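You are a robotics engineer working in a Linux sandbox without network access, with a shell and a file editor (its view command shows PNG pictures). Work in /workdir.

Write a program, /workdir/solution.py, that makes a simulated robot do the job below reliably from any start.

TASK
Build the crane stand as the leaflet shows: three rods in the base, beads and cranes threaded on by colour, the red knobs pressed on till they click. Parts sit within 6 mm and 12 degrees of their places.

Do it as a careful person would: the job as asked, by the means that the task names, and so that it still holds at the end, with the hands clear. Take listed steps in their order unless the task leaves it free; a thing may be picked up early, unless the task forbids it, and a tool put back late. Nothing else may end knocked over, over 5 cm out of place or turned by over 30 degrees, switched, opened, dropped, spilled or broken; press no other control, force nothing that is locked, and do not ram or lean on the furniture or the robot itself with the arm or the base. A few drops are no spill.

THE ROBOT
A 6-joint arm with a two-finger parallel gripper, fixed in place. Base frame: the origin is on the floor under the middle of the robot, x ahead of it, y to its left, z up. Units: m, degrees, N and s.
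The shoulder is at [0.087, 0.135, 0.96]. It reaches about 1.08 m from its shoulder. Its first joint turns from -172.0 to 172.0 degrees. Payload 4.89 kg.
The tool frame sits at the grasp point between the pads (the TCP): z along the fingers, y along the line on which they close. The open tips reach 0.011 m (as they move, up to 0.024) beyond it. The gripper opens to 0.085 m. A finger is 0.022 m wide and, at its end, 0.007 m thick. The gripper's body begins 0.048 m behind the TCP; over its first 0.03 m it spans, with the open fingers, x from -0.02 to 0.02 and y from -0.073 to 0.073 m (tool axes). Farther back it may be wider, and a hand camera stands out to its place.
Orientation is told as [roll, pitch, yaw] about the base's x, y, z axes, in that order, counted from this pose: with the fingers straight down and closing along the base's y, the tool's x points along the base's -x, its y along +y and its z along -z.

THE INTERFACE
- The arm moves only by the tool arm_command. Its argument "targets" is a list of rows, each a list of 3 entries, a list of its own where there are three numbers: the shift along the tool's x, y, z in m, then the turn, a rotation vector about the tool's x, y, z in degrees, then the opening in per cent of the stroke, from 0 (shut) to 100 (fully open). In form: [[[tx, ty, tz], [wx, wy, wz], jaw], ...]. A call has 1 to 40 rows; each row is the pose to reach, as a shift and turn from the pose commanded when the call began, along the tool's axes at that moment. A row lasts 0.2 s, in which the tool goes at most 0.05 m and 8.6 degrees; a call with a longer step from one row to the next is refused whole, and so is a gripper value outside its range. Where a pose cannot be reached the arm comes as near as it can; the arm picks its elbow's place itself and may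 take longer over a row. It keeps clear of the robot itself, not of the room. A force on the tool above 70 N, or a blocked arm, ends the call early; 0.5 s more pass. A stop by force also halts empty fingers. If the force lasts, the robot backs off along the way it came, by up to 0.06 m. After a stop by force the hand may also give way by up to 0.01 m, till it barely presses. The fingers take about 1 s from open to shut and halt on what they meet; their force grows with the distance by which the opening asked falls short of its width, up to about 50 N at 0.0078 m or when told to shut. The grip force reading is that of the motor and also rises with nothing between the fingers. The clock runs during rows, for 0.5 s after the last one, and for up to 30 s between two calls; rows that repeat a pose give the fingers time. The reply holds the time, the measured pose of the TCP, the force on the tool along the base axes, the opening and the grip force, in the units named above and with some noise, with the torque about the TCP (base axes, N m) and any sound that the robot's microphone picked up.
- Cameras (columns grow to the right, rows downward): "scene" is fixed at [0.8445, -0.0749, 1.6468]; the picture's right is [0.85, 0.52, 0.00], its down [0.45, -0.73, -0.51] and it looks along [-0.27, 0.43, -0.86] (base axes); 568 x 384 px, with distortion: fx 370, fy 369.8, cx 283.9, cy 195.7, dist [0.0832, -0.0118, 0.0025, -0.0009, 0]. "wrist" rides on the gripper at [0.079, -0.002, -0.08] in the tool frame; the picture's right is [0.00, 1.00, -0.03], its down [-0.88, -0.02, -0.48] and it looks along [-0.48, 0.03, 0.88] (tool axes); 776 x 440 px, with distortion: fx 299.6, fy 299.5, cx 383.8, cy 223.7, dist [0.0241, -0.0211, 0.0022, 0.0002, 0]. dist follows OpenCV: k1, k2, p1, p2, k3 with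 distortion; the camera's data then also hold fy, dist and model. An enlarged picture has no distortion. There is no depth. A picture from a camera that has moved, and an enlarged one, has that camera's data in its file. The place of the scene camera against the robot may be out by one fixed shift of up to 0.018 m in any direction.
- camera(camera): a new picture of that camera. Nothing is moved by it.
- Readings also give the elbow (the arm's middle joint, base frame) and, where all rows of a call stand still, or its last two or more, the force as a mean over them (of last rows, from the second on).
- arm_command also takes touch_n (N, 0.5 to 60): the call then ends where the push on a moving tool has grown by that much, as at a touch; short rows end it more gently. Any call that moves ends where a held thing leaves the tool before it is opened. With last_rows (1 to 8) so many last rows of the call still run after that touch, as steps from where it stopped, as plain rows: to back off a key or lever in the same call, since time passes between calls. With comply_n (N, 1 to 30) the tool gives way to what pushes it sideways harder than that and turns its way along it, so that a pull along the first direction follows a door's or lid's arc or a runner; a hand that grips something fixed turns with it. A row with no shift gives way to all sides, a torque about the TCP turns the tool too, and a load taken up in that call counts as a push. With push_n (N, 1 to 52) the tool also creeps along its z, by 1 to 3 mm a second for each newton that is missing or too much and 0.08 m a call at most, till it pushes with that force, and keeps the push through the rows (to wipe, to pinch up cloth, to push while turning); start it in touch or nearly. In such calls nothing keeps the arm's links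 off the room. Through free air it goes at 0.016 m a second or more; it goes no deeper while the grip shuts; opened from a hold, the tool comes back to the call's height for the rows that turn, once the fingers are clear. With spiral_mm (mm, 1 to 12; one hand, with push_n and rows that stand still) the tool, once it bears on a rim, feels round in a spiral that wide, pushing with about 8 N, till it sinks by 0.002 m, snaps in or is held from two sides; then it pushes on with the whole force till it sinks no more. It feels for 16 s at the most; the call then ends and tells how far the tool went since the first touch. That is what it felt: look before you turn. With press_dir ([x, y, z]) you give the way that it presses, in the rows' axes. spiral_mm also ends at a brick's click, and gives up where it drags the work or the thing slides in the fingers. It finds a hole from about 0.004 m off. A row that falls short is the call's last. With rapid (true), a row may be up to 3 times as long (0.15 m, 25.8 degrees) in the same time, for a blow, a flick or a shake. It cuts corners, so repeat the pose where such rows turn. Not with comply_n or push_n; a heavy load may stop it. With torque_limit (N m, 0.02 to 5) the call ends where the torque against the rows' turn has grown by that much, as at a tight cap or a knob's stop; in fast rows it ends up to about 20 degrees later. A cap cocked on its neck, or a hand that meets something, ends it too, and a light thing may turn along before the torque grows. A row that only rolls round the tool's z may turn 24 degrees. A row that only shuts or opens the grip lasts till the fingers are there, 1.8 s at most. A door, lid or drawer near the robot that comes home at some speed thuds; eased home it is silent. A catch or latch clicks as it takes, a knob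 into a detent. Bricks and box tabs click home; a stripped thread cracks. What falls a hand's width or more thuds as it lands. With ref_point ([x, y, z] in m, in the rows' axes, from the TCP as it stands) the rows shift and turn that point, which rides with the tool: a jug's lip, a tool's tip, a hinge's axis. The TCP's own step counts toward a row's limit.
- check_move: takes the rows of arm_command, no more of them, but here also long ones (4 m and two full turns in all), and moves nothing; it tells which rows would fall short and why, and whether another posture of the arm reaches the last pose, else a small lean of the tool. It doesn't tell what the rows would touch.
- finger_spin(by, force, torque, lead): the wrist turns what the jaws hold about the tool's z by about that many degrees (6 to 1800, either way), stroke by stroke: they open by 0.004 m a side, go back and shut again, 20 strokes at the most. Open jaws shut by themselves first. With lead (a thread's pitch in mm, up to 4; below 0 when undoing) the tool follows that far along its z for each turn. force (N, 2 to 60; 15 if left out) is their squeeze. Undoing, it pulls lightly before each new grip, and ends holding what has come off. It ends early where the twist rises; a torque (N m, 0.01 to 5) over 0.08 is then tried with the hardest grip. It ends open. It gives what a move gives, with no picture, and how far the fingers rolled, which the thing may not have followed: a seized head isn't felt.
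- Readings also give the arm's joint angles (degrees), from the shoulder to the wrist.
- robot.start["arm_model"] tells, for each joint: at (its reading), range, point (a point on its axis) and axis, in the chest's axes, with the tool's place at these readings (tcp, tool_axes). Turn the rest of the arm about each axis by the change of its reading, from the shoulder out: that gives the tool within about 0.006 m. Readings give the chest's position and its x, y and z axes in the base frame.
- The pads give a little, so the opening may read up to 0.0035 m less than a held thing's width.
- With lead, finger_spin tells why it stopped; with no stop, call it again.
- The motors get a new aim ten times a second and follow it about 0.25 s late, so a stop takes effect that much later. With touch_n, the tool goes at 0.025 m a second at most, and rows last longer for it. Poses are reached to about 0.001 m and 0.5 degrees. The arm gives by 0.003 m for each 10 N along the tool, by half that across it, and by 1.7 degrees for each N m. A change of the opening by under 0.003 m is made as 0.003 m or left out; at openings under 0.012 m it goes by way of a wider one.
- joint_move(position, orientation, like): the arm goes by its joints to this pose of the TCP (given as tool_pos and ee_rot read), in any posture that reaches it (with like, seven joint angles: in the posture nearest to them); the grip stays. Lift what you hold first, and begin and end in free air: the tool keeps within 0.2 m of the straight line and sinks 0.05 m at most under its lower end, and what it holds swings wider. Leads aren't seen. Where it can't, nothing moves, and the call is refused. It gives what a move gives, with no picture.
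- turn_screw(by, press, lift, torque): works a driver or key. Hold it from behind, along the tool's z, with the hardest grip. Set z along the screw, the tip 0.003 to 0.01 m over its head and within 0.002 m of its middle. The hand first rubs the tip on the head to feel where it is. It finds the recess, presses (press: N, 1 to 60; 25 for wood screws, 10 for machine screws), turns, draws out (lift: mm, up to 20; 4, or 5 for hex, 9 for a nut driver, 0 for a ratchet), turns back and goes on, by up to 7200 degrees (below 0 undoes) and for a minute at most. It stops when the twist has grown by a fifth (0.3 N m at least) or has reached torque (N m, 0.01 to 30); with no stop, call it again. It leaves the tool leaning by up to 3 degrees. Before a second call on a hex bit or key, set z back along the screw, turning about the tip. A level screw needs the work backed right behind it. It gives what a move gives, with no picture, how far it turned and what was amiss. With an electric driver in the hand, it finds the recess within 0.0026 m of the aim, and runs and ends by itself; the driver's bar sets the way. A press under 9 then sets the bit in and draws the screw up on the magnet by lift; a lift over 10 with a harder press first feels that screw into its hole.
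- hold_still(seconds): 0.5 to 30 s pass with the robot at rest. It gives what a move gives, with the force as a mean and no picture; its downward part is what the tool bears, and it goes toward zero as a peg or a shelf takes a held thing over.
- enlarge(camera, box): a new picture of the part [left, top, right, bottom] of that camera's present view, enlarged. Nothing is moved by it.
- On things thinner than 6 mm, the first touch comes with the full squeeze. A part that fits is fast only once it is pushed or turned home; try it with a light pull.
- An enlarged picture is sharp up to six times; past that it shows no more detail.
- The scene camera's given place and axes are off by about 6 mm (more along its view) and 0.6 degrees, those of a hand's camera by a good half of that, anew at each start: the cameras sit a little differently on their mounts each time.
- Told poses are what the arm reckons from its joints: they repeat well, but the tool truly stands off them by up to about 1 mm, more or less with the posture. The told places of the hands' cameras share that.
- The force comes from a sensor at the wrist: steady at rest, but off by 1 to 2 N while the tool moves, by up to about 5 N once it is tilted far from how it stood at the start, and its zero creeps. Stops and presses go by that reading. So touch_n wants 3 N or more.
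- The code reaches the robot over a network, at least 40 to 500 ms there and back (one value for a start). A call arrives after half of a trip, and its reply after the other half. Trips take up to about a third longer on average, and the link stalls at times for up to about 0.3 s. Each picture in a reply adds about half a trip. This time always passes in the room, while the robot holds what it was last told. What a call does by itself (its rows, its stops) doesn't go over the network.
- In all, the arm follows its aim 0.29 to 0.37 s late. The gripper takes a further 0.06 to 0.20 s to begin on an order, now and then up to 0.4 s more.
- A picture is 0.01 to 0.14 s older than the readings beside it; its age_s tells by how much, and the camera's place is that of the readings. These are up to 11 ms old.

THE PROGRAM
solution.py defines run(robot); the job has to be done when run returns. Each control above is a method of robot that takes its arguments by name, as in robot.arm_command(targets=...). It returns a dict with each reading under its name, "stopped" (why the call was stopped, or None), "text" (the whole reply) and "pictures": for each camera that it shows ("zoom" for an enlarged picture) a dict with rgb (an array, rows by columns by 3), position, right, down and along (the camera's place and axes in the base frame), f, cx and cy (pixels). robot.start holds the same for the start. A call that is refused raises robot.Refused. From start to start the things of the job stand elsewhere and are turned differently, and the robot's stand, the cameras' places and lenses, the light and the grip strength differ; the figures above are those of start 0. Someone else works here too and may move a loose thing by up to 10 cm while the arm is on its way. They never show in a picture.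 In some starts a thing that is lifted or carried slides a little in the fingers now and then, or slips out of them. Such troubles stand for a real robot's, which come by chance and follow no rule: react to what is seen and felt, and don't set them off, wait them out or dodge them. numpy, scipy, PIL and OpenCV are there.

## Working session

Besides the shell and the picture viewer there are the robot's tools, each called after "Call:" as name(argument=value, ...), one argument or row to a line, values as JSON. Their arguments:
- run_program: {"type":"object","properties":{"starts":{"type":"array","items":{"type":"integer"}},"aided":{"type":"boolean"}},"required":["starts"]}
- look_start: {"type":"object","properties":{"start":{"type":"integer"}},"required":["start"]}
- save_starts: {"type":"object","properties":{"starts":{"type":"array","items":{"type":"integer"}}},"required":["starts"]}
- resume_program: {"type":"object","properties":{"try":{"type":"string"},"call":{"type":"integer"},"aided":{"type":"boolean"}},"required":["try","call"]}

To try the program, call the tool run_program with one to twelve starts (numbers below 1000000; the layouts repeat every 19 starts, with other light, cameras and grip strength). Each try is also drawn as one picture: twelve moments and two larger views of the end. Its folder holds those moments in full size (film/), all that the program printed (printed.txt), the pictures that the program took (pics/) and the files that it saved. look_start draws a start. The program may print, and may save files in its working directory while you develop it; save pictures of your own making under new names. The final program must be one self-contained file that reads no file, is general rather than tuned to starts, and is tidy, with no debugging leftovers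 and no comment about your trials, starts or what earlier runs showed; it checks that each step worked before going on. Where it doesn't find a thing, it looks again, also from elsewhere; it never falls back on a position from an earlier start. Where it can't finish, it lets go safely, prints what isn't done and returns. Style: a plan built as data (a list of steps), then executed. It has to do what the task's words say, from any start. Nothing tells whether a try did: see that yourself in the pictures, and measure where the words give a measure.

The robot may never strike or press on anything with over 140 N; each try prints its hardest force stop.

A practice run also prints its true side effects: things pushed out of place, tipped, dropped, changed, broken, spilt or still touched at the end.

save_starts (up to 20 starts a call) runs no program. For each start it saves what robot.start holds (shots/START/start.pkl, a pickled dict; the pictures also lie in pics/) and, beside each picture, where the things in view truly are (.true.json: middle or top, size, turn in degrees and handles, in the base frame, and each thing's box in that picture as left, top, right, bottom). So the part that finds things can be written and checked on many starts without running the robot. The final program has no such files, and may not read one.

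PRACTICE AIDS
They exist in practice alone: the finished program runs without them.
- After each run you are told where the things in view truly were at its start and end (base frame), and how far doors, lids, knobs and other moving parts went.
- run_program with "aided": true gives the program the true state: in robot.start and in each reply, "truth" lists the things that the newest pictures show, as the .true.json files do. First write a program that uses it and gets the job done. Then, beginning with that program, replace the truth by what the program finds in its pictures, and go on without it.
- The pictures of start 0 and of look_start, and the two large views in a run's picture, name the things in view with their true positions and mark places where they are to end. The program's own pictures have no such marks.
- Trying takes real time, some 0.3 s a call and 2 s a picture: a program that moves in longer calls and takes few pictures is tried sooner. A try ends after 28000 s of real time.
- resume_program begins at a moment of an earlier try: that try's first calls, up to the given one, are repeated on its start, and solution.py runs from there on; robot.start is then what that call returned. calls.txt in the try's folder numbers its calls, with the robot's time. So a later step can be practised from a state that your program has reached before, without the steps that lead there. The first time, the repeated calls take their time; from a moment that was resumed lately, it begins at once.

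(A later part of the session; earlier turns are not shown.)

```bash
cd /workdir && cat src/d_survey.py src/i_scout.py
```

```text
# ---------------------------------------------------------------- table, base and leaflet

def level_grid(centre, radius, step):
    """A level square of points round a centre; x runs along the rows."""
    ticks = np.arange(-radius, radius + step / 2, step)
    x, y = np.meshgrid(ticks, ticks)
    return (centre + np.stack([x, y, 0 * x], -1)).astype(np.float32)


def peaks(votes, spacing, floor, count):
    """The indices of the highest local maxima of a map, best first."""
    votes, found = votes.copy(), []
    while len(found) < count and votes.max() > floor:
        row, column = np.unravel_index(np.argmax(votes), votes.shape)
        found.append((row, column))
        cv2.circle(votes, (int(column), int(row)), int(spacing), float(floor), -1)
    return found


def seen_from_above(pictures, images, grid):
    """Each picture's image at the grid's points, and where these are in view."""
    pixels = [picture.project(grid) for picture in pictures]
    return (np.array([sample(image, at) for image, at in zip(images, pixels)]),
            np.array([sample(picture.clear, at) * picture.frames(at)
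                      for picture, at in zip(pictures, pixels)]))


def rough_level(pictures, centre):
    """The height at which the pictures' patterns agree best."""
    patterns = [np.tanh(4 * (cv2.GaussianBlur(p.shade, (0, 0), 1.5)
                             - cv2.GaussianBlur(p.shade, (0, 0), 5))) for p in pictures]

    def agreement(height):
        values, seen = seen_from_above(pictures, patterns,
                                       level_grid(np.r_[centre[:2], height], 0.6, 6 * MM))
        own = ((values * seen) ** 2).sum(0)
        return np.sum((values * seen).sum(0) ** 2 - own) / (np.sum(own * (seen.sum(0) - 1)) + 1)

    best = max(pictures[0].eye[2] - np.arange(0.25, 0.7, 0.012), key=agreement)
    return max(best + np.arange(-9, 10, 3) * MM, key=agreement)


def find_base(pictures, centre, radius):
    """The dark bar whose top lies near the height of `centre`, or None."""
    step, shape = 4 * MM, Shape(base_mesh())
    grid = level_grid(centre, radius, step)
    values, seen = seen_from_above(pictures, [p.shade for p in pictures], grid)
    shade = ((values * seen).sum(0) / np.maximum(seen.sum(0), 1e-3)).astype(np.float32)
    patch = level_grid(np.zeros(3), 0.18, step)
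    yaws, darkness = np.arange(0, 180, 4), []
    for yaw in yaws:
        u, v = (patch @ heading(a) / MM for a in (yaw, yaw + 90))
        half_u, half_v = BASE_SIZE[0] / 2, BASE_SIZE[1] / 2
        inside = (abs(u) < half_u) & (abs(v) < half_v)
        sides = [(abs(v - sign * (half_v + 14)) < 8) & (abs(u) < half_u) for sign in (1, -1)]
        sides += [(abs(u - sign * (half_u + 20)) < 8) & (abs(v) < half_v) for sign in (1, -1)]
        steps = [cv2.filter2D(shade, -1, side / side.sum() - inside / inside.sum()) for side in sides]
        darkness.append(np.min(steps[:2], 0) + np.mean(steps, 0))
    matches, fits = [Match(shape, picture) for picture in pictures], []
    for at in peaks(np.max(darkness, 0), 0.06 / step, 0.1, 4):
        for rise in (-10 * MM, 0, 10 * MM):
            guess = pose(grid[at] + rise * UP) @ turn(UP, yaws[np.argmax(darkness, 0)[at]])
            fits.append(refine(matches, guess, 10 * MM, (0, 0, 3), (7, 5, 3, 2, 2), scale_sd=0.04))
    return max((fit for fit in fits if fit.score > 0.65 and abs(fit.scale - 1) < 0.12),
               key=lambda fit: fit.score, default=None)


def matched_points(pictures):
    """Points in space whose looks are the same in two of the pictures."""
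    sift, cloud = cv2.SIFT_create(contrastThreshold=0.02), []
    marks = [sift.detectAndCompute(cv2.cvtColor(p.rgb, cv2.COLOR_RGB2GRAY), p.clear.astype(np.uint8))
             for p in pictures]
    for (a, (keys_a, looks_a)), (b, (keys_b, looks_b)) in itertools.combinations(zip(pictures, marks), 2):
        eyes = np.array([a.eye, b.eye])
        if min(len(keys_a), len(keys_b)) < 2 or norm(a.eye - b.eye) < 0.05:
            continue
        for best, second in cv2.BFMatcher().knnMatch(looks_a, looks_b, k=2):
            if best.distance < 0.8 * second.distance:
                rays = np.array([a.rays(keys_a[best.queryIdx].pt), b.rays(keys_b[best.trainIdx].pt)])
                point = meet_rays(eyes, rays)
                if angle_between(point - eyes, rays).max() < 0.2 < 5 < angle_between(*rays):
                    cloud.append(point)
    return np.reshape(cloud, (-1, 3))


def leaning_plane(cloud, eye):
    """A frame (x right, y up, z toward the eye) on the steep plane with most of the points."""
    chance, best = np.random.default_rng(0), np.zeros(len(cloud), bool)
    for a, b, c in cloud[chance.integers(len(cloud), size=(600, 3))] if len(cloud) else ():
        normal = unit(np.cross(b - a, c - a))
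        near = np.abs((cloud - a) @ normal) < 4 * MM
        if 0.4 < norm(normal[:2]) and near.sum() > best.sum():
            best = near
    if best.sum() < 30:
        return None
    middle = cloud[best].mean(0)
    normal = np.linalg.svd(cloud[best] - middle, full_matrices=False)[2][2]
    normal *= np.sign(normal @ (eye - middle))
    right = unit(np.cross(UP, normal))
    return pose(middle, np.array([right, np.cross(normal, right), normal]).T)


def find_leaflet(pictures, table):
    """The leaflet's frame, with its origin in the middle of the view from above, or None."""
    cloud = matched_points(pictures)
    plane = leaning_plane(cloud[cloud[:, 2] > table + 0.04], pictures[-1].eye)
    return None if plane is None else read_leaflet(pictures[-1], plane, table)[0]


def read_leaflet(picture, plane, table):
    """The leaflet's frame and the drawn cranes' colours (lower row, upper row; None if unsure).

    The finished stand is drawn once from the side and once from above; both are read.
    """
    grid = apply(plane, level_grid(np.zeros(3), 0.34, MM))
    pixels, names = picture.project(grid), list(CRANE_HUES)
    inks = [sample(picture.likeness(hue, printed=True), pixels) for hue in CRANE_HUES.values()]
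    inks = np.array([np.maximum(cv2.blur(ink, (9, 7)) - cv2.blur(ink, (61, 61)), 0) for ink in inks])
    inks *= picture.frames(pixels) & (grid[..., 2] > table)
    any_ink, best = np.sqrt(inks.max(0)), (-1, None, None)
    for size, lean in itertools.product((0.96, 0.98, 1, 1.02, 1.04), range(-3, 4)):
        spots = np.round(size * DRAWN_CRANES @ turn(UP, lean)[:2, :2].T).astype(int)
        votes = sum(np.roll(any_ink, (-y, -x), (0, 1)) for x, y in spots)
        if votes.max() > best[0]:
            best = votes.max(), lean, spots + np.unravel_index(np.argmax(votes), votes.shape)[::-1]
    _, lean, spots = best
    x, y = spots.T % len(grid)
    evidence = inks[:, y, x].T
    lower, upper, above = evidence.reshape(3, 3, -1)
    chosen = linear_sum_assignment(np.vstack([lower, (upper + above) / 2]), maximize=True)[1]
    sure = evidence[np.arange(9), np.r_[chosen, chosen[3:]]].min() > 0.15
    frame = pose(grid[y[7], x[7]], plane[:3, :3]) @ turn(UP, lean) @ pose(-DRAWN_CRANES[7, 1] * MM * Y_AXIS)
    return frame, [names[k] for k in chosen] if sure else None


# ---------------------------------------------------------------- looking round

KIT = {"rod": 3, "bead": 6, "knob": 3, "crane": 1, "ring": 3, "peg": 12}
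CLOSE_FIELD = {"rod": 0.075, "bead": 0.065, "knob": 0.065, "crane": 0.125}


def look_over_table(arm, eye, scene, span, height):
    """Pictures along an arc round the place that the scene camera is aimed at, and that place."""
    hub, along = arm.kinematics.hub * (1, 1, 0), np.array(scene["along"])
    ahead = bearing(scene["position"] + along * (height - 0.45 - scene["position"][2]) / along[2] - hub)
    stations = [(ahead + side, 2, height) for side in range(-span, span + 1, 15)]
    pictures = []
    for towards, tilt, level in stations + [(ahead, -32, height - 0.05)]:
        axes = hand_axes(towards + 180, tilt)
        hand = pose(hub + 0.5 * heading(towards) + level * UP - axes @ eye.mount[:3, 3], axes)
        arm.fly(arm.kinematics.glide(arm.aim, hand, 0.03))
        pictures.append(eye.take())
    return pictures, hub + 0.72 * heading(ahead)


def survey(arm, eye, scene):
    """Finds the base and the leaflet."""
    start_height = arm.aim[2, 3]
    for _ in range(3):
        arm.fly(arm.kinematics.glide(arm.aim, shifted(arm.aim, 0.04 * UP), 0.03))
        if eye.calibrate():
            break
    else:
        raise CannotFinish("the wrist camera does not show the fingers")
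    for span, rise in ((30, 0.18), (45, 0.24), (60, 0.15)):
        pictures, centre = look_over_table(arm, eye, scene, span, start_height + rise)
        centre[2] = rough_level(pictures[:-1], centre) + 11 * MM
        base = find_base(pictures[:-1], centre, 0.015 * span)
        leaflet = base and find_leaflet(pictures, base.place[2, 3] - BASE_SIZE[2] * MM)
        if leaflet is not None:
            facing = turn(UP, 0 if base.place[:3, 0] @ leaflet[:3, 0] > 0 else 180)
            return Bench(base.place @ facing, base.scale, leaflet), pictures[:-1]
    raise CannotFinish("the base and the leaflet were not both found")


class Scout:
    """Keeps the knowledge of the table up to date."""

    def __init__(self, pilot):
        self.pilot, self.bench, self.arm, self.eye = pilot, pilot.bench, pilot.arm, pilot.eye

    def pictures_from(self, views, point, field, load=None):
        pictures = []
        for view in views:
            if view is not None:
                self.pilot.go(view, load)
                pictures.append(self.eye.take(point, field))
        return pictures

    def read_colours(self):
        bench = self.bench
        for side, elevation in ((0, 50), (20, 40), (-20, 40), (0, 65)):
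            middle = apply(bench.leaflet, (-0.085, 0.01, 0))
            view = self.pilot.lookout(middle, 0.48, side, elevation)
            for picture in self.pictures_from([view], middle, 0.25):
                leaflet, colours = read_leaflet(picture, bench.leaflet, bench.table)
                if colours:
                    bench.leaflet = leaflet
                    return colours
        raise CannotFinish("the colours on the leaflet could not be read")

    def known(self, sort):
        return [part for part in self.bench.loose if part.sort is sort]

    def unbuilt(self, sort):
        return KIT[sort.kind] - sum(part.sort is sort for part in itertools.chain(*self.bench.stacks))

    def register(self, pictures, centre, radius, kinds, fallen=False):
        """Notes the parts in the pictures; they displace older sightings of their sort."""
        bench = self.bench
        for kind, sort in itertools.product(kinds, bench.sorts.values()):
            if sort.kind != kind or self.unbuilt(sort) <= 0:
                continue
            screens = bench.screens() + [(part.sort.shape, part.place) for part in bench.loose
                                         if part.sort.kind == "crane" != kind]
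            seen = [Part(sort, fit.place)
                    for fit in find_parts(sort, pictures, centre, radius, screens, fallen)]
            older = [part for part in self.known(sort) if not any(overlap(part, new) for new in seen)]
            older.sort(key=lambda part: -norm(part.middle - centre))
            bench.loose = ([part for part in bench.loose if part.sort is not sort]
                           + (seen + older)[:self.unbuilt(sort)])
        bench.extent = np.vstack([bench.extent] + [part.middle for part in bench.loose])

    def search(self, point, turned=0):
        """Looks closely at the table round a point."""
        bench, centre = self.bench, self.bench.on_mat(point)
        self.arm.set_gap(WIDE_OPEN)
        views = [self.pilot.lookout(centre, 0.4, side + turned, elevation)
                 for side, elevation in ((-40, 62), (0, 72), (40, 62))]
        pictures = self.pictures_from(views, centre, 0.35)
        if len(pictures) > 1:
            self.register(pictures, centre, 0.22, ("crane", "rod", "bead", "knob", "ring", "peg"), True)
            if norm((centre - bench.base[:3, 3])[:2]) < 0.2:
                self.register(pictures, bench.base[:3, 3], 0.16, ("crane", "rod", "bead", "knob"), True)

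    def missing(self, sorts):
        return [sort for sort in sorts if len(self.known(sort)) < self.unbuilt(sort)]

    def search_for(self, sorts, point, most):
        """Searches at the point, then in ever farther places, until none is missing."""
        bench, hub = self.bench, self.arm.kinematics.hub * (1, 1, 0)
        ahead = bearing(bench.base[:3, 3] - hub)
        places = [hub + radius * heading(ahead + side) for radius, step in ((0.62, 20), (0.86, 16))
                  for side in np.arange(-3, 4) * step]
        places.sort(key=lambda place: norm((place - point)[:2]))
        for place in ([point] + places)[:most]:
            if not self.missing(sorts):
                return
            self.search(place)

    def take_stock(self, overview):
        bench = self.bench
        self.register(overview, bench.on_mat(bench.base[:3, 3]), 0.65, ("crane", "knob", "bead", "ring"))
        for kinds in (("rod", "bead", "knob", "ring"), ("crane",)):
            middles = [part.middle for part in bench.loose if part.sort.kind in kinds]
            sorts = [sort for sort in bench.sorts.values() if sort.kind in kinds[:3]]
            self.search_for(sorts, np.mean(middles or [bench.base[:3, 3]], 0), 5)

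    def find_base_again(self, load=None):
        bench = self.bench
        middle = bench.base[:3, 3]
        views = [self.pilot.lookout(middle, 0.46, side, 66) for side in (-40, 0, 40)]
        pictures = self.pictures_from(views, middle, 0.55, load)
        fit = find_base(pictures, middle, 0.35) if len(pictures) > 1 else None
        if fit:
            bench.move_base(shifted(fit.place, (middle[2] - fit.place[2, 3]) * UP))

    def fit_in_place(self, part, pictures):
        """The fit of a part that is thought to sit on a rod, turned any way."""
        sort, frame = part.sort, pose(part.middle)
        others = [(other.sort.shape, other.place) for other in itertools.chain(*self.bench.stacks)
                  if other is not part and other.sort.kind != "rod" and other.middle[2] > part.middle[2]]
        rough, sharp = ([Match(sort.shape, p.coarse(part.middle, detail), sort.hue, others)
                         for p in pictures] for detail in (1.3, 3.5))
        spins, turn_sd = (range(0, 180, 12), (1, 1, 10)) if sort.kind == "crane" else ([0], 0)
        shift_sd = np.array([2, 2, 2 if len(pictures) > 1 else 0.02]) * MM
        fit = max((refine(rough, part.place @ turn(UP, spin), shift_sd, turn_sd, (7, 4, 2), frame)
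                   for spin in spins), key=lambda fit: fit.evidence)
        ways = sort.lookalikes if sort.kind == "crane" else [pose()]
        fit = max((refine(sharp, fit.place @ way, shift_sd, turn_sd, (4, 3, 2), frame) for way in ways),
                  key=lambda fit: fit.evidence)
        if fit.score < GOOD_FIT or norm((fit.place - part.place)[:3, 3]) > 6 * MM:
            return None
        part.place = pose(part.place[:3, 3]) @ turn(UP, bearing(fit.place[:3, 0]))
        return fit

    def view_posts(self, posts, sides, elevation):
        """For each of these posts, pictures from the nearer long side of the stand."""
        bench, shots = self.bench, []
        points = [bench.hole(post) + bench.mm(75) * UP for post in posts]
        middle = np.mean(points, 0)
        front = wrap(2 * (bearing(bench.base[:3, 1]) - bearing(self.arm.kinematics.hub - middle))) / 2
        for side in sides:
            view = self.pilot.lookout(middle, 0.28, np.clip(front, -65, 65) + side, elevation)
            if view is not None:
                self.pilot.go(view)
                shots.append([self.eye.take(point, 0.17) for point in points])
        return [[row[k] for row in shots] for k in range(len(posts))]

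    def sees_in_place(self, part, pictures):
        if part.sort.kind != "rod":
            return self.fit_in_place(part, pictures) is not None
        tip = part.place @ pose(part.sort.length * UP)
        fit = measure_tip(tip, 30, pictures, np.array([5, 5, 0]) * MM)
        return fit.score > FAIR_FIT

    def sight_cranes(self, elevation):
        """For each crane on the stand, the turn that would make it face as the leaflet shows."""
        bench, turns = self.bench, {}
        for stack, pictures in zip(bench.stacks, self.view_posts(range(3), (-22, 22), elevation)):
            for crane in [part for part in stack[::-1] if part.sort.kind == "crane"]:
                if not self.sees_in_place(crane, pictures):
                    self.find_base_again()
                    raise Setback(f"the {crane.sort.name} is not seen in its place")
                turns[crane] = wrap(bearing(bench.base[:3, 0]) - bearing(crane.place[:3, 0]))
        return turns

    def sight_post(self, post, pictures):
        """Measures where the next part goes in; False if that is not seen where expected."""
        bench, stack = self.bench, self.bench.stacks[post]
        entry = bench.entry(post)
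        if not stack:
            fit = measure_shape(Shape(hole_mesh(), bench.scale), None, pose(entry), pictures, 8 * MM)
            if fit.worst > FAIR_FIT:
                bench.base = shifted(bench.base, fit.place[:3, 3] - entry)
            return fit.worst > FAIR_FIT
        rod, reach = stack[0], np.array([6, 6, 1.5]) * MM
        bare = (entry - bench.seat(bench.sorts["bead"], post))[2]
        if bare < 0.02:
            crane = self.fit_in_place(stack[-1], pictures)
            if crane is None:
                return False
            top = apply(crane.place, stack[-1].sort.length * UP)
            entry, reach = top + bare * rod.place[:3, 2], np.full(3, 1.5 * MM)
        fit = measure_tip(pose(entry, rod.place[:3, :3]), min(bare / MM - 2, 30), pictures, reach)
        if fit.worst > FAIR_FIT:
            entry = fit.place[:3, 3]
        elif bare >= 0.02:
            return False
        axis = unit(entry - rod.place[:3, 3])
        rod.place = pose(entry - rod.sort.length * axis, swing(UP, axis))
        return True

    def sight_load(self, load):
        """Measures how the part sits in the fingers, where it may have slid."""
        sort = load.sort
        heights = (0.015, sort.length - 0.012) if sort.kind == "rod" else (0.015,)
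        pictures = [self.eye.take(apply(self.arm.at @ load.place, height * UP),
                                  0.075 if sort.kind in ("rod", "crane") else 0.055) for height in heights]
        load.place = fit_in_hand(load, [picture.in_tool_frame() for picture in pictures])
```

```bash
cd /workdir && cat src/j_job.py src/g_bench.py
```

```text
# ---------------------------------------------------------------- the job

TOUCH_N, LEAST_PRESS_N, MOST_PRESS_N = 5.0, 12.0, 62.0
STRAIGHT_ENOUGH = 5.0
ATTEMPTS = 8
POST_NAMES = ("left", "middle", "right")
# Where a part is tried that does not go on at once (mm, along and across the pads), look by look.
FEELERS = ([(0, 0)], [(0, 0), (2.5, 0), (-2.5, 0)], [(0, 0), (0, 2.5), (0, -2.5), (4, 0), (-4, 0)])


@dataclass(frozen=True)
class Step:
    action: str
    part: str
    post: int = None

    def __str__(self):
        where = "" if self.post is None else f" ({POST_NAMES[self.post]})"
        return f"{self.action} the {self.part}{where}"


def make_plan(colours):
    """The leaflet's steps: rods, beads, lower cranes, beads, upper cranes, knobs."""
    def layer(parts):
        return [Step("put", part, post) for post, part in enumerate(parts)]

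    cranes, straighten = [f"{colour} crane" for colour in colours], Step("straighten", "cranes")
    knobs = [Step(action, "knob", post) for post in range(3) for action in ("put", "press")]
    return [*layer(["rod"] * 3), *layer(["bead"] * 3), *layer(cranes[:3]), *layer(["bead"] * 3),
            straighten, *layer(cranes[3:]), *knobs, straighten]


class Builder:
    """Carries out the steps of the plan."""

    def __init__(self, pilot):
        self.pilot, self.bench, self.arm = pilot, pilot.bench, pilot.arm
        self.scout, self.planner = Scout(pilot), Planner(pilot)
        self.load = self.taken_from = None
        self.attempt = self.clicks_before = 0
        self.doubts = []

    def do(self, step):
        action = {"put": self.put, "press": self.press, "straighten": self.straighten}[step.action]
        for self.attempt in range(ATTEMPTS):
            try:
                return action(step)
            except Setback as setback:
                print(f"{step}: {setback}")
        raise CannotFinish(f"gave up on: {step}")

    def put(self, step):
        sort, post = self.bench.sorts[step.part], step.post
        try:
            if self.load is None:
                self.take(self.approach(sort, post))
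            views = self.insert(post).views[:1]
            self.let_go(self.bench.entry(post)[2])
        except Slipped:
            self.load, views = None, []
            if norm((self.arm.at[:3, 3] - self.bench.entry(post))[:2]) > 0.04:
                self.scout.search_for([sort], self.arm.at[:3, 3], 4)
                raise
        self.confirm(sort, post, views)

    def choose(self, sort, post):
        """The grasp of the handiest part of this sort; one that has fallen comes first."""
        if not self.scout.known(sort):
            self.scout.search_for([sort], self.arm.at[:3, 3], 15)
        parts = self.scout.known(sort)
        if not parts:
            raise CannotFinish(f"no {sort.name} is to be seen")
        grasps = [grasp for part in parts if (grasp := self.planner.grasp(part, post))]
        if not grasps:
            self.scout.search(parts[0].middle)
            raise Setback("the hand cannot get at it")
        return min(grasps, key=lambda grasp: (grasp.part.upright or self.attempt > 3, grasp.cost))

    def approach(self, sort, post):
        """Goes to a part, measures it from close by and settles on a grasp."""
        grasp = self.choose(sort, post)
        part = grasp.part
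        for _ in range(2):
            self.arm.set_gap(grasp.opening)
            field = CLOSE_FIELD[sort.kind] if part.upright else max(0.125, 1.7 * sort.length)
            pictures = self.scout.pictures_from(grasp.views, focus(part), field)
            fit = measure_part(part, pictures, self.bench.screens())
            if fit is None:
                self.lose_sight_of(part)
            part.place, planned = fit.place, grasp.hand
            grasp = self.planner.grasp(part, post)
            if grasp is None:
                raise Setback("the hand cannot get at it")
            if norm(turn_vector(planned[:3, :3].T @ grasp.hand[:3, :3])) < 35:
                break
        return grasp

    def lose_sight_of(self, part):
        self.bench.loose.remove(part)
        self.scout.search_for([part.sort], part.middle, 3)
        raise Setback("it is not where it was seen")

    def take(self, grasp):
        arm, part, sort = self.arm, grasp.part, grasp.part.sort
        arm.set_gap(grasp.opening)
        self.pilot.go(grasp.above)
        nearly = shifted(grasp.hand, 4 * MM * UP)
        if arm.follow(straight(arm.aim, nearly, 4 * MM) + straight(nearly, grasp.hand, 1.4 * MM),
                      touch_n=TOUCH_N):
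            if (arm.at - grasp.hand)[2, 3] > 2.5 * MM:
                self.planner.blocked.append(grasp.hand)
                arm.fly(straight(arm.aim, grasp.above, 0.01))
                raise Setback("the fingers met something")
            arm.fly([shifted(arm.aim, 0.5 * MM * UP)])
        arm.set_gap(sort.width - self.bench.mm(GRIPS[sort.kind][2]))
        if not arm.opening + 0.6 * MM < arm.gap < sort.width + 1.5 * MM:
            arm.set_gap(grasp.opening)
            arm.fly(straight(arm.aim, grasp.above, 0.01))
            self.lose_sight_of(part)
        self.bench.loose.remove(part)
        self.load, self.taken_from = Part(sort, pinched(inverse(arm.at) @ grasp.place)), grasp
        freed = shifted(arm.aim, 0.018 * (part.place[:3, 2] if part.upright else UP))
        lifted = shifted(freed, (0.04 if sort.kind == "crane" else 0.025) * UP)
        arm.fly(straight(arm.aim, freed, 5 * MM) + straight(freed, lifted, 0.01))

    def stance(self, post):
        stance = self.planner.stance(self.load, post)
        if stance is None:
            self.put_back()
            raise Setback("it cannot be brought there in this grip")
        return stance

    def insert(self, post):
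        """Brings the held part down into its hole or onto its rod."""
        bench, scout, kind = self.bench, self.scout, self.load.sort.kind
        for feelers in FEELERS[:1] + FEELERS:
            target = bench.entry(post) - (0 if kind == "rod" else 0.012) * UP
            pictures = scout.pictures_from(self.stance(post).views, target,
                                           0.11 if kind == "knob" else 0.06, self.load)
            self.check_grip()
            if not scout.sight_post(post, pictures):
                scout.find_base_again(self.load)
                continue
            scout.sight_load(self.load)
            stance, self.clicks_before = self.stance(post), self.arm.clicks
            if any(self.lower(stance, post, feeler) for feeler in feelers):
                return stance
        self.put_back()
        raise Setback("it would not go on")

    def check_grip(self):
        if self.arm.gap < self.arm.opening + 0.5 * MM:
            raise Slipped("it is no longer in the fingers")

    def lower(self, stance, post, feeler):
        """Whether the part went down as far as it should."""
        arm, bench, sort = self.arm, self.bench, self.load.sort
        entry, seat = bench.entry(post), bench.seat(sort, post)
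        depth = (entry - seat)[2] - stance.drop
        last = depth + (1.5 if sort.kind in ("rod", "knob") else -0.5) * MM
        across = stance.hand[:3, 1]
        aside = np.dot(feeler, [np.cross(across, UP), across]) * MM

        def hand_at(sunk):
            return shifted(stance.hand, entry + aside + sunk * (unit(seat - entry) if sunk > 0 else -UP))

        self.pilot.go(hand_at(-HOVER), self.load)
        marks = [-HOVER, -4 * MM, 4 * MM, max(last - 4 * MM, 5 * MM), last]
        arm.follow([hand for a, b, step in zip(marks, marks[1:], (4, 1.5, 5, 1.5))
                    for hand in straight(hand_at(a), hand_at(b), step * MM)], touch_n=TOUCH_N)
        self.check_grip()
        sunk = entry[2] - (arm.at @ self.load.place)[2, 3]
        if sunk > min(depth - 3.5 * MM, 12 * MM):
            return True
        arm.fly(straight(arm.aim, hand_at(-HOVER), 6 * MM))
        return False

    def let_go(self, height):
        """Opens the fingers and lifts them to above the part and above a height."""
        arm, load = self.arm, self.load
        height = max(height, apply(arm.at @ load.place, load.sort.skin)[:, 2].max())
        self.load = None
        arm.set_gap(load.sort.width + 8 * MM)
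        rise = height + HOVER + 6 * MM - apply(arm.aim, finger_reach(load.sort.width) * UP)[2]
        arm.fly(arm.kinematics.glide(arm.aim, shifted(arm.aim, rise * UP), 0.012))

    def put_back(self):
        """Sets the held part down where it was taken from, or else on what is below it."""
        grasp, arm = self.taken_from, self.arm
        try:
            self.pilot.go(shifted(grasp.hand, 0.045 * UP), self.load)
            self.bench.loose.append(grasp.part)
        except Setback as setback:
            print(f"putting back the {grasp.part.sort.name}: {setback}")
        with suppress(Slipped):
            arm.follow(straight(arm.aim, shifted(arm.aim, (grasp.hand - arm.aim)[2, 3] * UP), 2 * MM),
                       touch_n=TOUCH_N)
        self.let_go(self.bench.table)

    def confirm(self, sort, post, views):
        """Checks that the part sits in its place: from close by, else from the front."""
        bench, scout = self.bench, self.scout
        part = Part(sort, pose(bench.seat(sort, post), bench.base[:3, :3]))
        if (scout.sees_in_place(part, scout.pictures_from(views, focus(part), CLOSE_FIELD[sort.kind]))
                or any(scout.sees_in_place(part, scout.view_posts([post], sides, elevation)[0])
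                       for sides, elevation in (((-20, 20), 45), ((40, -40), 30)))):
            bench.stacks[post].append(part)
            return
        scout.search_for([sort], part.middle, 3)
        raise Setback("it is not seen in its place")

    def press(self, step):
        """Pushes the knob down with the shut fingertips until it has clicked."""
        arm, hand = self.arm, self.planner.press(self.bench.stacks[step.post][-1])
        if hand is None:
            raise CannotFinish("the hand cannot get at the knob")
        arm.set_gap(0)
        self.pilot.go(shifted(hand, HOVER * UP))
        arm.follow(straight(arm.aim, shifted(hand, 3 * MM * UP), 4 * MM))
        unloaded, push = arm.force[2], 0.0
        while (push < (LEAST_PRESS_N if arm.clicks > self.clicks_before else MOST_PRESS_N)
               and (hand - arm.at)[2, 3] < 9 * MM):
            goal = shifted(arm.aim, (hand - arm.at)[:3, 3] * (0.8, 0.8, 0) - 2.5 * MM * UP)
            if arm.follow(straight(arm.aim, goal, 1.3 * MM) + [goal] * 2):
                break
            push = abs(arm.force[2] - unloaded)
        arm.follow(straight(arm.aim, hand, 3 * MM))
        arm.fly(straight(arm.aim, shifted(hand, 0.03 * UP), 8 * MM))
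        if arm.clicks > self.clicks_before:
            return
        if push < LEAST_PRESS_N:
            self.scout.find_base_again()
        if push < MOST_PRESS_N or self.attempt == 0:
            raise Setback("no click was heard")
        self.doubts.append(f"no click was heard from the {POST_NAMES[step.post]} knob")

    def straighten(self, step):
        """Pushes round every crane that has turned on its rod, until all are seen straight."""
        for _ in range(8):
            turns = self.scout.sight_cranes(elevation=(40, 50, 30)[self.attempt % 3])
            crane = max(turns, key=lambda crane: abs(turns[crane]))
            if abs(turns[crane]) < STRAIGHT_ENOUGH:
                return
            poses = self.planner.stroke(crane, turns[crane])
            if poses is None:
                raise Setback(f"the hand cannot get at the {crane.sort.name}")
            self.arm.set_gap(0)
            self.pilot.go(poses[0])
            if self.arm.follow(poses, touch_n=TOUCH_N):
                self.arm.back_off()
        raise Setback(f"the {step.part} are still askew")


def run(robot):
    arm = Arm(robot)
    eye = Eye(robot, arm)
    builder, to_do = None, ["everything"]
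    try:
        bench, overview = survey(arm, eye, robot.start["pictures"]["scene"])
        builder = Builder(Pilot(arm, eye, bench))
        to_do = make_plan(builder.scout.read_colours())
        builder.scout.take_stock(overview)
        while to_do:
            builder.do(to_do[0])
            to_do.pop(0)
        print(", but ".join(["The crane stand is built"] + builder.doubts) + ".")
    except (CannotFinish, Setback, robot.Refused) as trouble:
        print(f"Stopped: {trouble}. Not done: {'; '.join(map(str, to_do))}.")
        if builder and builder.load:
            builder.put_back()
        arm.back_off()
# ---------------------------------------------------------------- what is known of the table

class Bench:
    """Where the things stand, and how far the hand stays from them."""

    def __init__(self, base, scale, leaflet):
        self.base, self.scale, self.leaflet = base, scale, leaflet
        self.base_shape, self.sheet = Shape(base_mesh(), scale), Shape(sheet_mesh())
        self.base_skin, self.sheet_skin = self.base_shape.surface(7 * MM), self.sheet.surface(15 * MM)
        sorts = [Sort(kind, scale) for kind in ("rod", "bead", "knob", "ring", "peg")]
        sorts += [Sort("crane", scale, colour) for colour in CRANE_HUES]
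        self.sorts = {sort.name: sort for sort in sorts}
        self.loose, self.stacks = [], [[], [], []]
        self.extent = np.vstack([np.zeros(3), apply(base, self.base_shape.vertices),
                                 apply(leaflet, self.sheet.vertices)])

    def mm(self, size):
        return size * MM * self.scale

    @property
    def table(self):
        return self.base[2, 3] - self.mm(BASE_SIZE[2])

    def on_mat(self, point):
        return np.r_[point[:2], self.table + MAT_THICKNESS * MM]

    def hole(self, post):
        if self.stacks[post]:
            return apply(self.stacks[post][0].place, self.mm(HOLE_DEPTH) * UP)
        return apply(self.base, (post - 1) * self.mm(HOLE_PITCH) * X_AXIS)

    def entry(self, post):
        """Where the next part goes in: the hole, or the tip of the rod in it."""
        if not self.stacks[post]:
            return self.hole(post)
        rod = self.stacks[post][0]
        return apply(rod.place, rod.sort.length * UP)

    def seat(self, sort, post):
        """Where the lower end of the next part belongs."""
        hole, entry = self.hole(post), self.entry(post)
        if sort.kind in ("rod", "knob"):
            return entry - self.mm(HOLE_DEPTH if sort.kind == "rod" else KNOB_SET_DEPTH) * UP
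        rise = self.mm(FOOT_LENGTH - HOLE_DEPTH) + sum(p.sort.length for p in self.stacks[post][1:])
        return hole + (entry - hole) * rise / (entry - hole)[2]

    def move_base(self, base):
        if base[:3, 0] @ self.base[:3, 0] < 0:
            base = base @ turn(UP, 180)
        for part in itertools.chain(*self.stacks):
            part.place = base @ inverse(self.base) @ part.place
        self.base = base

    def screens(self):
        """The big things, behind which no part is looked for."""
        return [(self.sheet, self.leaflet)] + [
            (part.sort.shape, part.place) for part in itertools.chain(*self.stacks)]

    def obstacles(self, *without):
        """Points on everything but the given parts; the leaflet is given some room."""
        parts = [part for part in itertools.chain(self.loose, *self.stacks) if part not in without]
        middle = self.sheet_skin.mean(0)
        sheet = middle + (self.sheet_skin - middle) * 1.05 + 6 * MM * UP
        return np.vstack([apply(self.base, self.base_skin), apply(self.leaflet, sheet)]
                         + [apply(part.place, part.sort.skin) for part in parts])


class Pilot:
    """Finds free poses and free ways for the hand."""

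    BONE_RADIUS = 0.062

    def __init__(self, arm, eye, bench):
        self.arm, self.eye, self.bench, self.kinematics = arm, eye, bench, arm.kinematics
        camera = eye.mount[:3, 3] / MM
        self.body = np.array([[(-20, -45, -78), (20, 45, -48)], [(-57, -45, -160), (45, 45, -78)],
                              [(40, -22, -135), (camera[0], 22, -78)], [camera - 20, camera + 20]])

    def clearance(self, hand, gap, cloud, load=None):
        """The least distance of hand, wrist and load (a part in the tool frame) from the
        points, and of all but the fingertips from the table; 0.03 at most."""
        boxes = np.concatenate([finger_boxes(gap), self.body]) * MM
        if load is not None:
            corners = apply(load.place, load.sort.shape.vertices)
            boxes = np.concatenate([boxes, [[corners.min(0), corners.max(0)]]])
        middles, halves = boxes.mean(1), np.diff(boxes, axis=1)[:, 0] / 2
        heights = apply(hand, middles)[:, 2] - halves @ np.abs(hand[2, :3]) - self.bench.table
        bones = self.kinematics.solve(hand)[1][0]
        local = apply(inverse(hand), cloud)
        near = local[((local > boxes.min((0, 1)) - 0.03) & (local < boxes.max((0, 1)) + 0.03)).all(1)]
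        tall = cloud[cloud[:, 2] > bones[:, 2].min() - 0.1]
        return min(norm(np.maximum(np.abs(near[:, None] - middles) - halves, 0)).min(initial=0.03),
                   norm(tall[:, None] - bones).min(initial=1) - self.BONE_RADIUS,
                   bones[:, 2].min() - self.BONE_RADIUS - self.bench.table,
                   np.delete(heights, FINGERTIP_BOXES).min() - MAT_THICKNESS * MM)

    def overreach(self, hand):
        """How far hand and wrist stand out of the part of the room that is known to be free."""
        sides = heading(np.arange(0.0, 360, 15)).T
        points = np.vstack([apply(hand, self.eye.mount[:3, 3] * (0.5, 1, 1)), hand[:3, 3],
                            self.kinematics.solve(hand)[1][0, :3]])
        return max(((points @ sides).max(0) - (self.bench.extent @ sides).max(0)).max() - 0.06, 0)

    def route(self, goal, load):
        """A way from the present pose that is as low and direct as the things allow."""
        start, cloud = self.arm.aim, self.bench.obstacles()

        def room(hand):
            return self.clearance(hand, self.arm.gap, cloud, load)

        def corner(hand, height, pull):
            inward = unit((self.kinematics.hub - hand[:3, 3]) * (1, 1, 0))
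            return shifted(hand, max(height - hand[2, 3], 0) * UP + pull * inward)

        wanted = min(20 * MM, 0.8 * room(start), 0.8 * room(goal))
        low, best = min(start[2, 3], goal[2, 3]), (-1, None)
        detours = sorted(itertools.product(np.arange(0, 0.45, 0.03), (0, 0.03, 0.08, 0.16, 0.26)), key=sum)
        for rise, pull in detours:
            stops = [start, corner(start, low + rise, pull), corner(goal, low + rise, pull), goal]
            legs = [(a, b) for a, b in zip(stops, stops[1:]) if not np.allclose(a, b, atol=1e-5)]
            probes = [hand for leg in legs for hand in self.kinematics.glide(*leg, 0.012)] + [goal]
            if not self.kinematics.reaches(probes[1:] + [goal]):
                continue
            least = 1.0
            for hand in probes:
                least = min(least, room(hand))
                if least <= best[0]:
                    break
            best = max(best, (least, legs), key=lambda option: option[0])
            if least >= wanted:
                break
        if best[0] < 0.4 * wanted:
            raise Setback("there is no free way for the hand")
        step = 0.03 if load is None else 0.02
        return [hand for a, b in best[1] for hand in self.kinematics.glide(a, b, step) + [b]] or [goal]

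    def go(self, goal, load=None):
        self.arm.fly(self.route(goal, load))

    def is_free(self, hand, gap, cloud, load=None):
        return self.kinematics.reaches(hand) and self.clearance(hand, gap, cloud, load) > 9 * MM

    def viewpoints(self, hand, gap, target, load=None):
        """Two free poses above this one, from which the target is seen from two sides."""
        cloud, found = self.bench.obstacles(), []
        across = unit(hand[:3, 1] * (1, 1, 0))
        back = np.cross(across, UP)
        for rise, ahead, side in itertools.product((0.012, 0.045, 0.09), (0.02, -0.025),
                                                   (0.035, -0.035, 0.085, -0.085)):
            view = shifted(hand, rise * UP + ahead * back + side * across)
            hidden = load is not None and load.sort.shape.hides(
                apply(inverse(load.place), self.eye.mount[:3, 3]),
                apply(inverse(view @ load.place), target + 4 * MM * np.vstack([np.eye(3), -np.eye(3)]))
            ).any()
            if hidden or not self.eye.sees(view, gap, target) or not self.is_free(view, gap, cloud, load):
                continue
            for other in found:
                if abs((view - other)[:3, 3] @ across) > 0.045:
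                    return sorted([other, view], key=lambda T: norm((T - self.arm.aim)[:3, 3]))
            found.append(view)
        return None

    def lookout(self, point, distance, side, elevation):
        """A free pose whose camera looks at a point from about this direction, or None."""
        cloud, homeward = self.bench.obstacles(), bearing(self.kinematics.hub - point)
        for aside, flatter, farther in itertools.product((0, 20, -20), (0, 12, -12, 24, -24), (1, 1.25)):
            around, slope = homeward + side + aside, np.radians(elevation - flatter)
            camera = point + distance * farther * (heading(around) * np.cos(slope) + UP * np.sin(slope))
            axes = hand_axes(around, elevation - flatter - 74)
            hand = pose(camera - axes @ self.eye.mount[:3, 3], axes)
            if self.is_free(hand, WIDE_OPEN, cloud) and not self.overreach(hand):
                return hand
        return None
```

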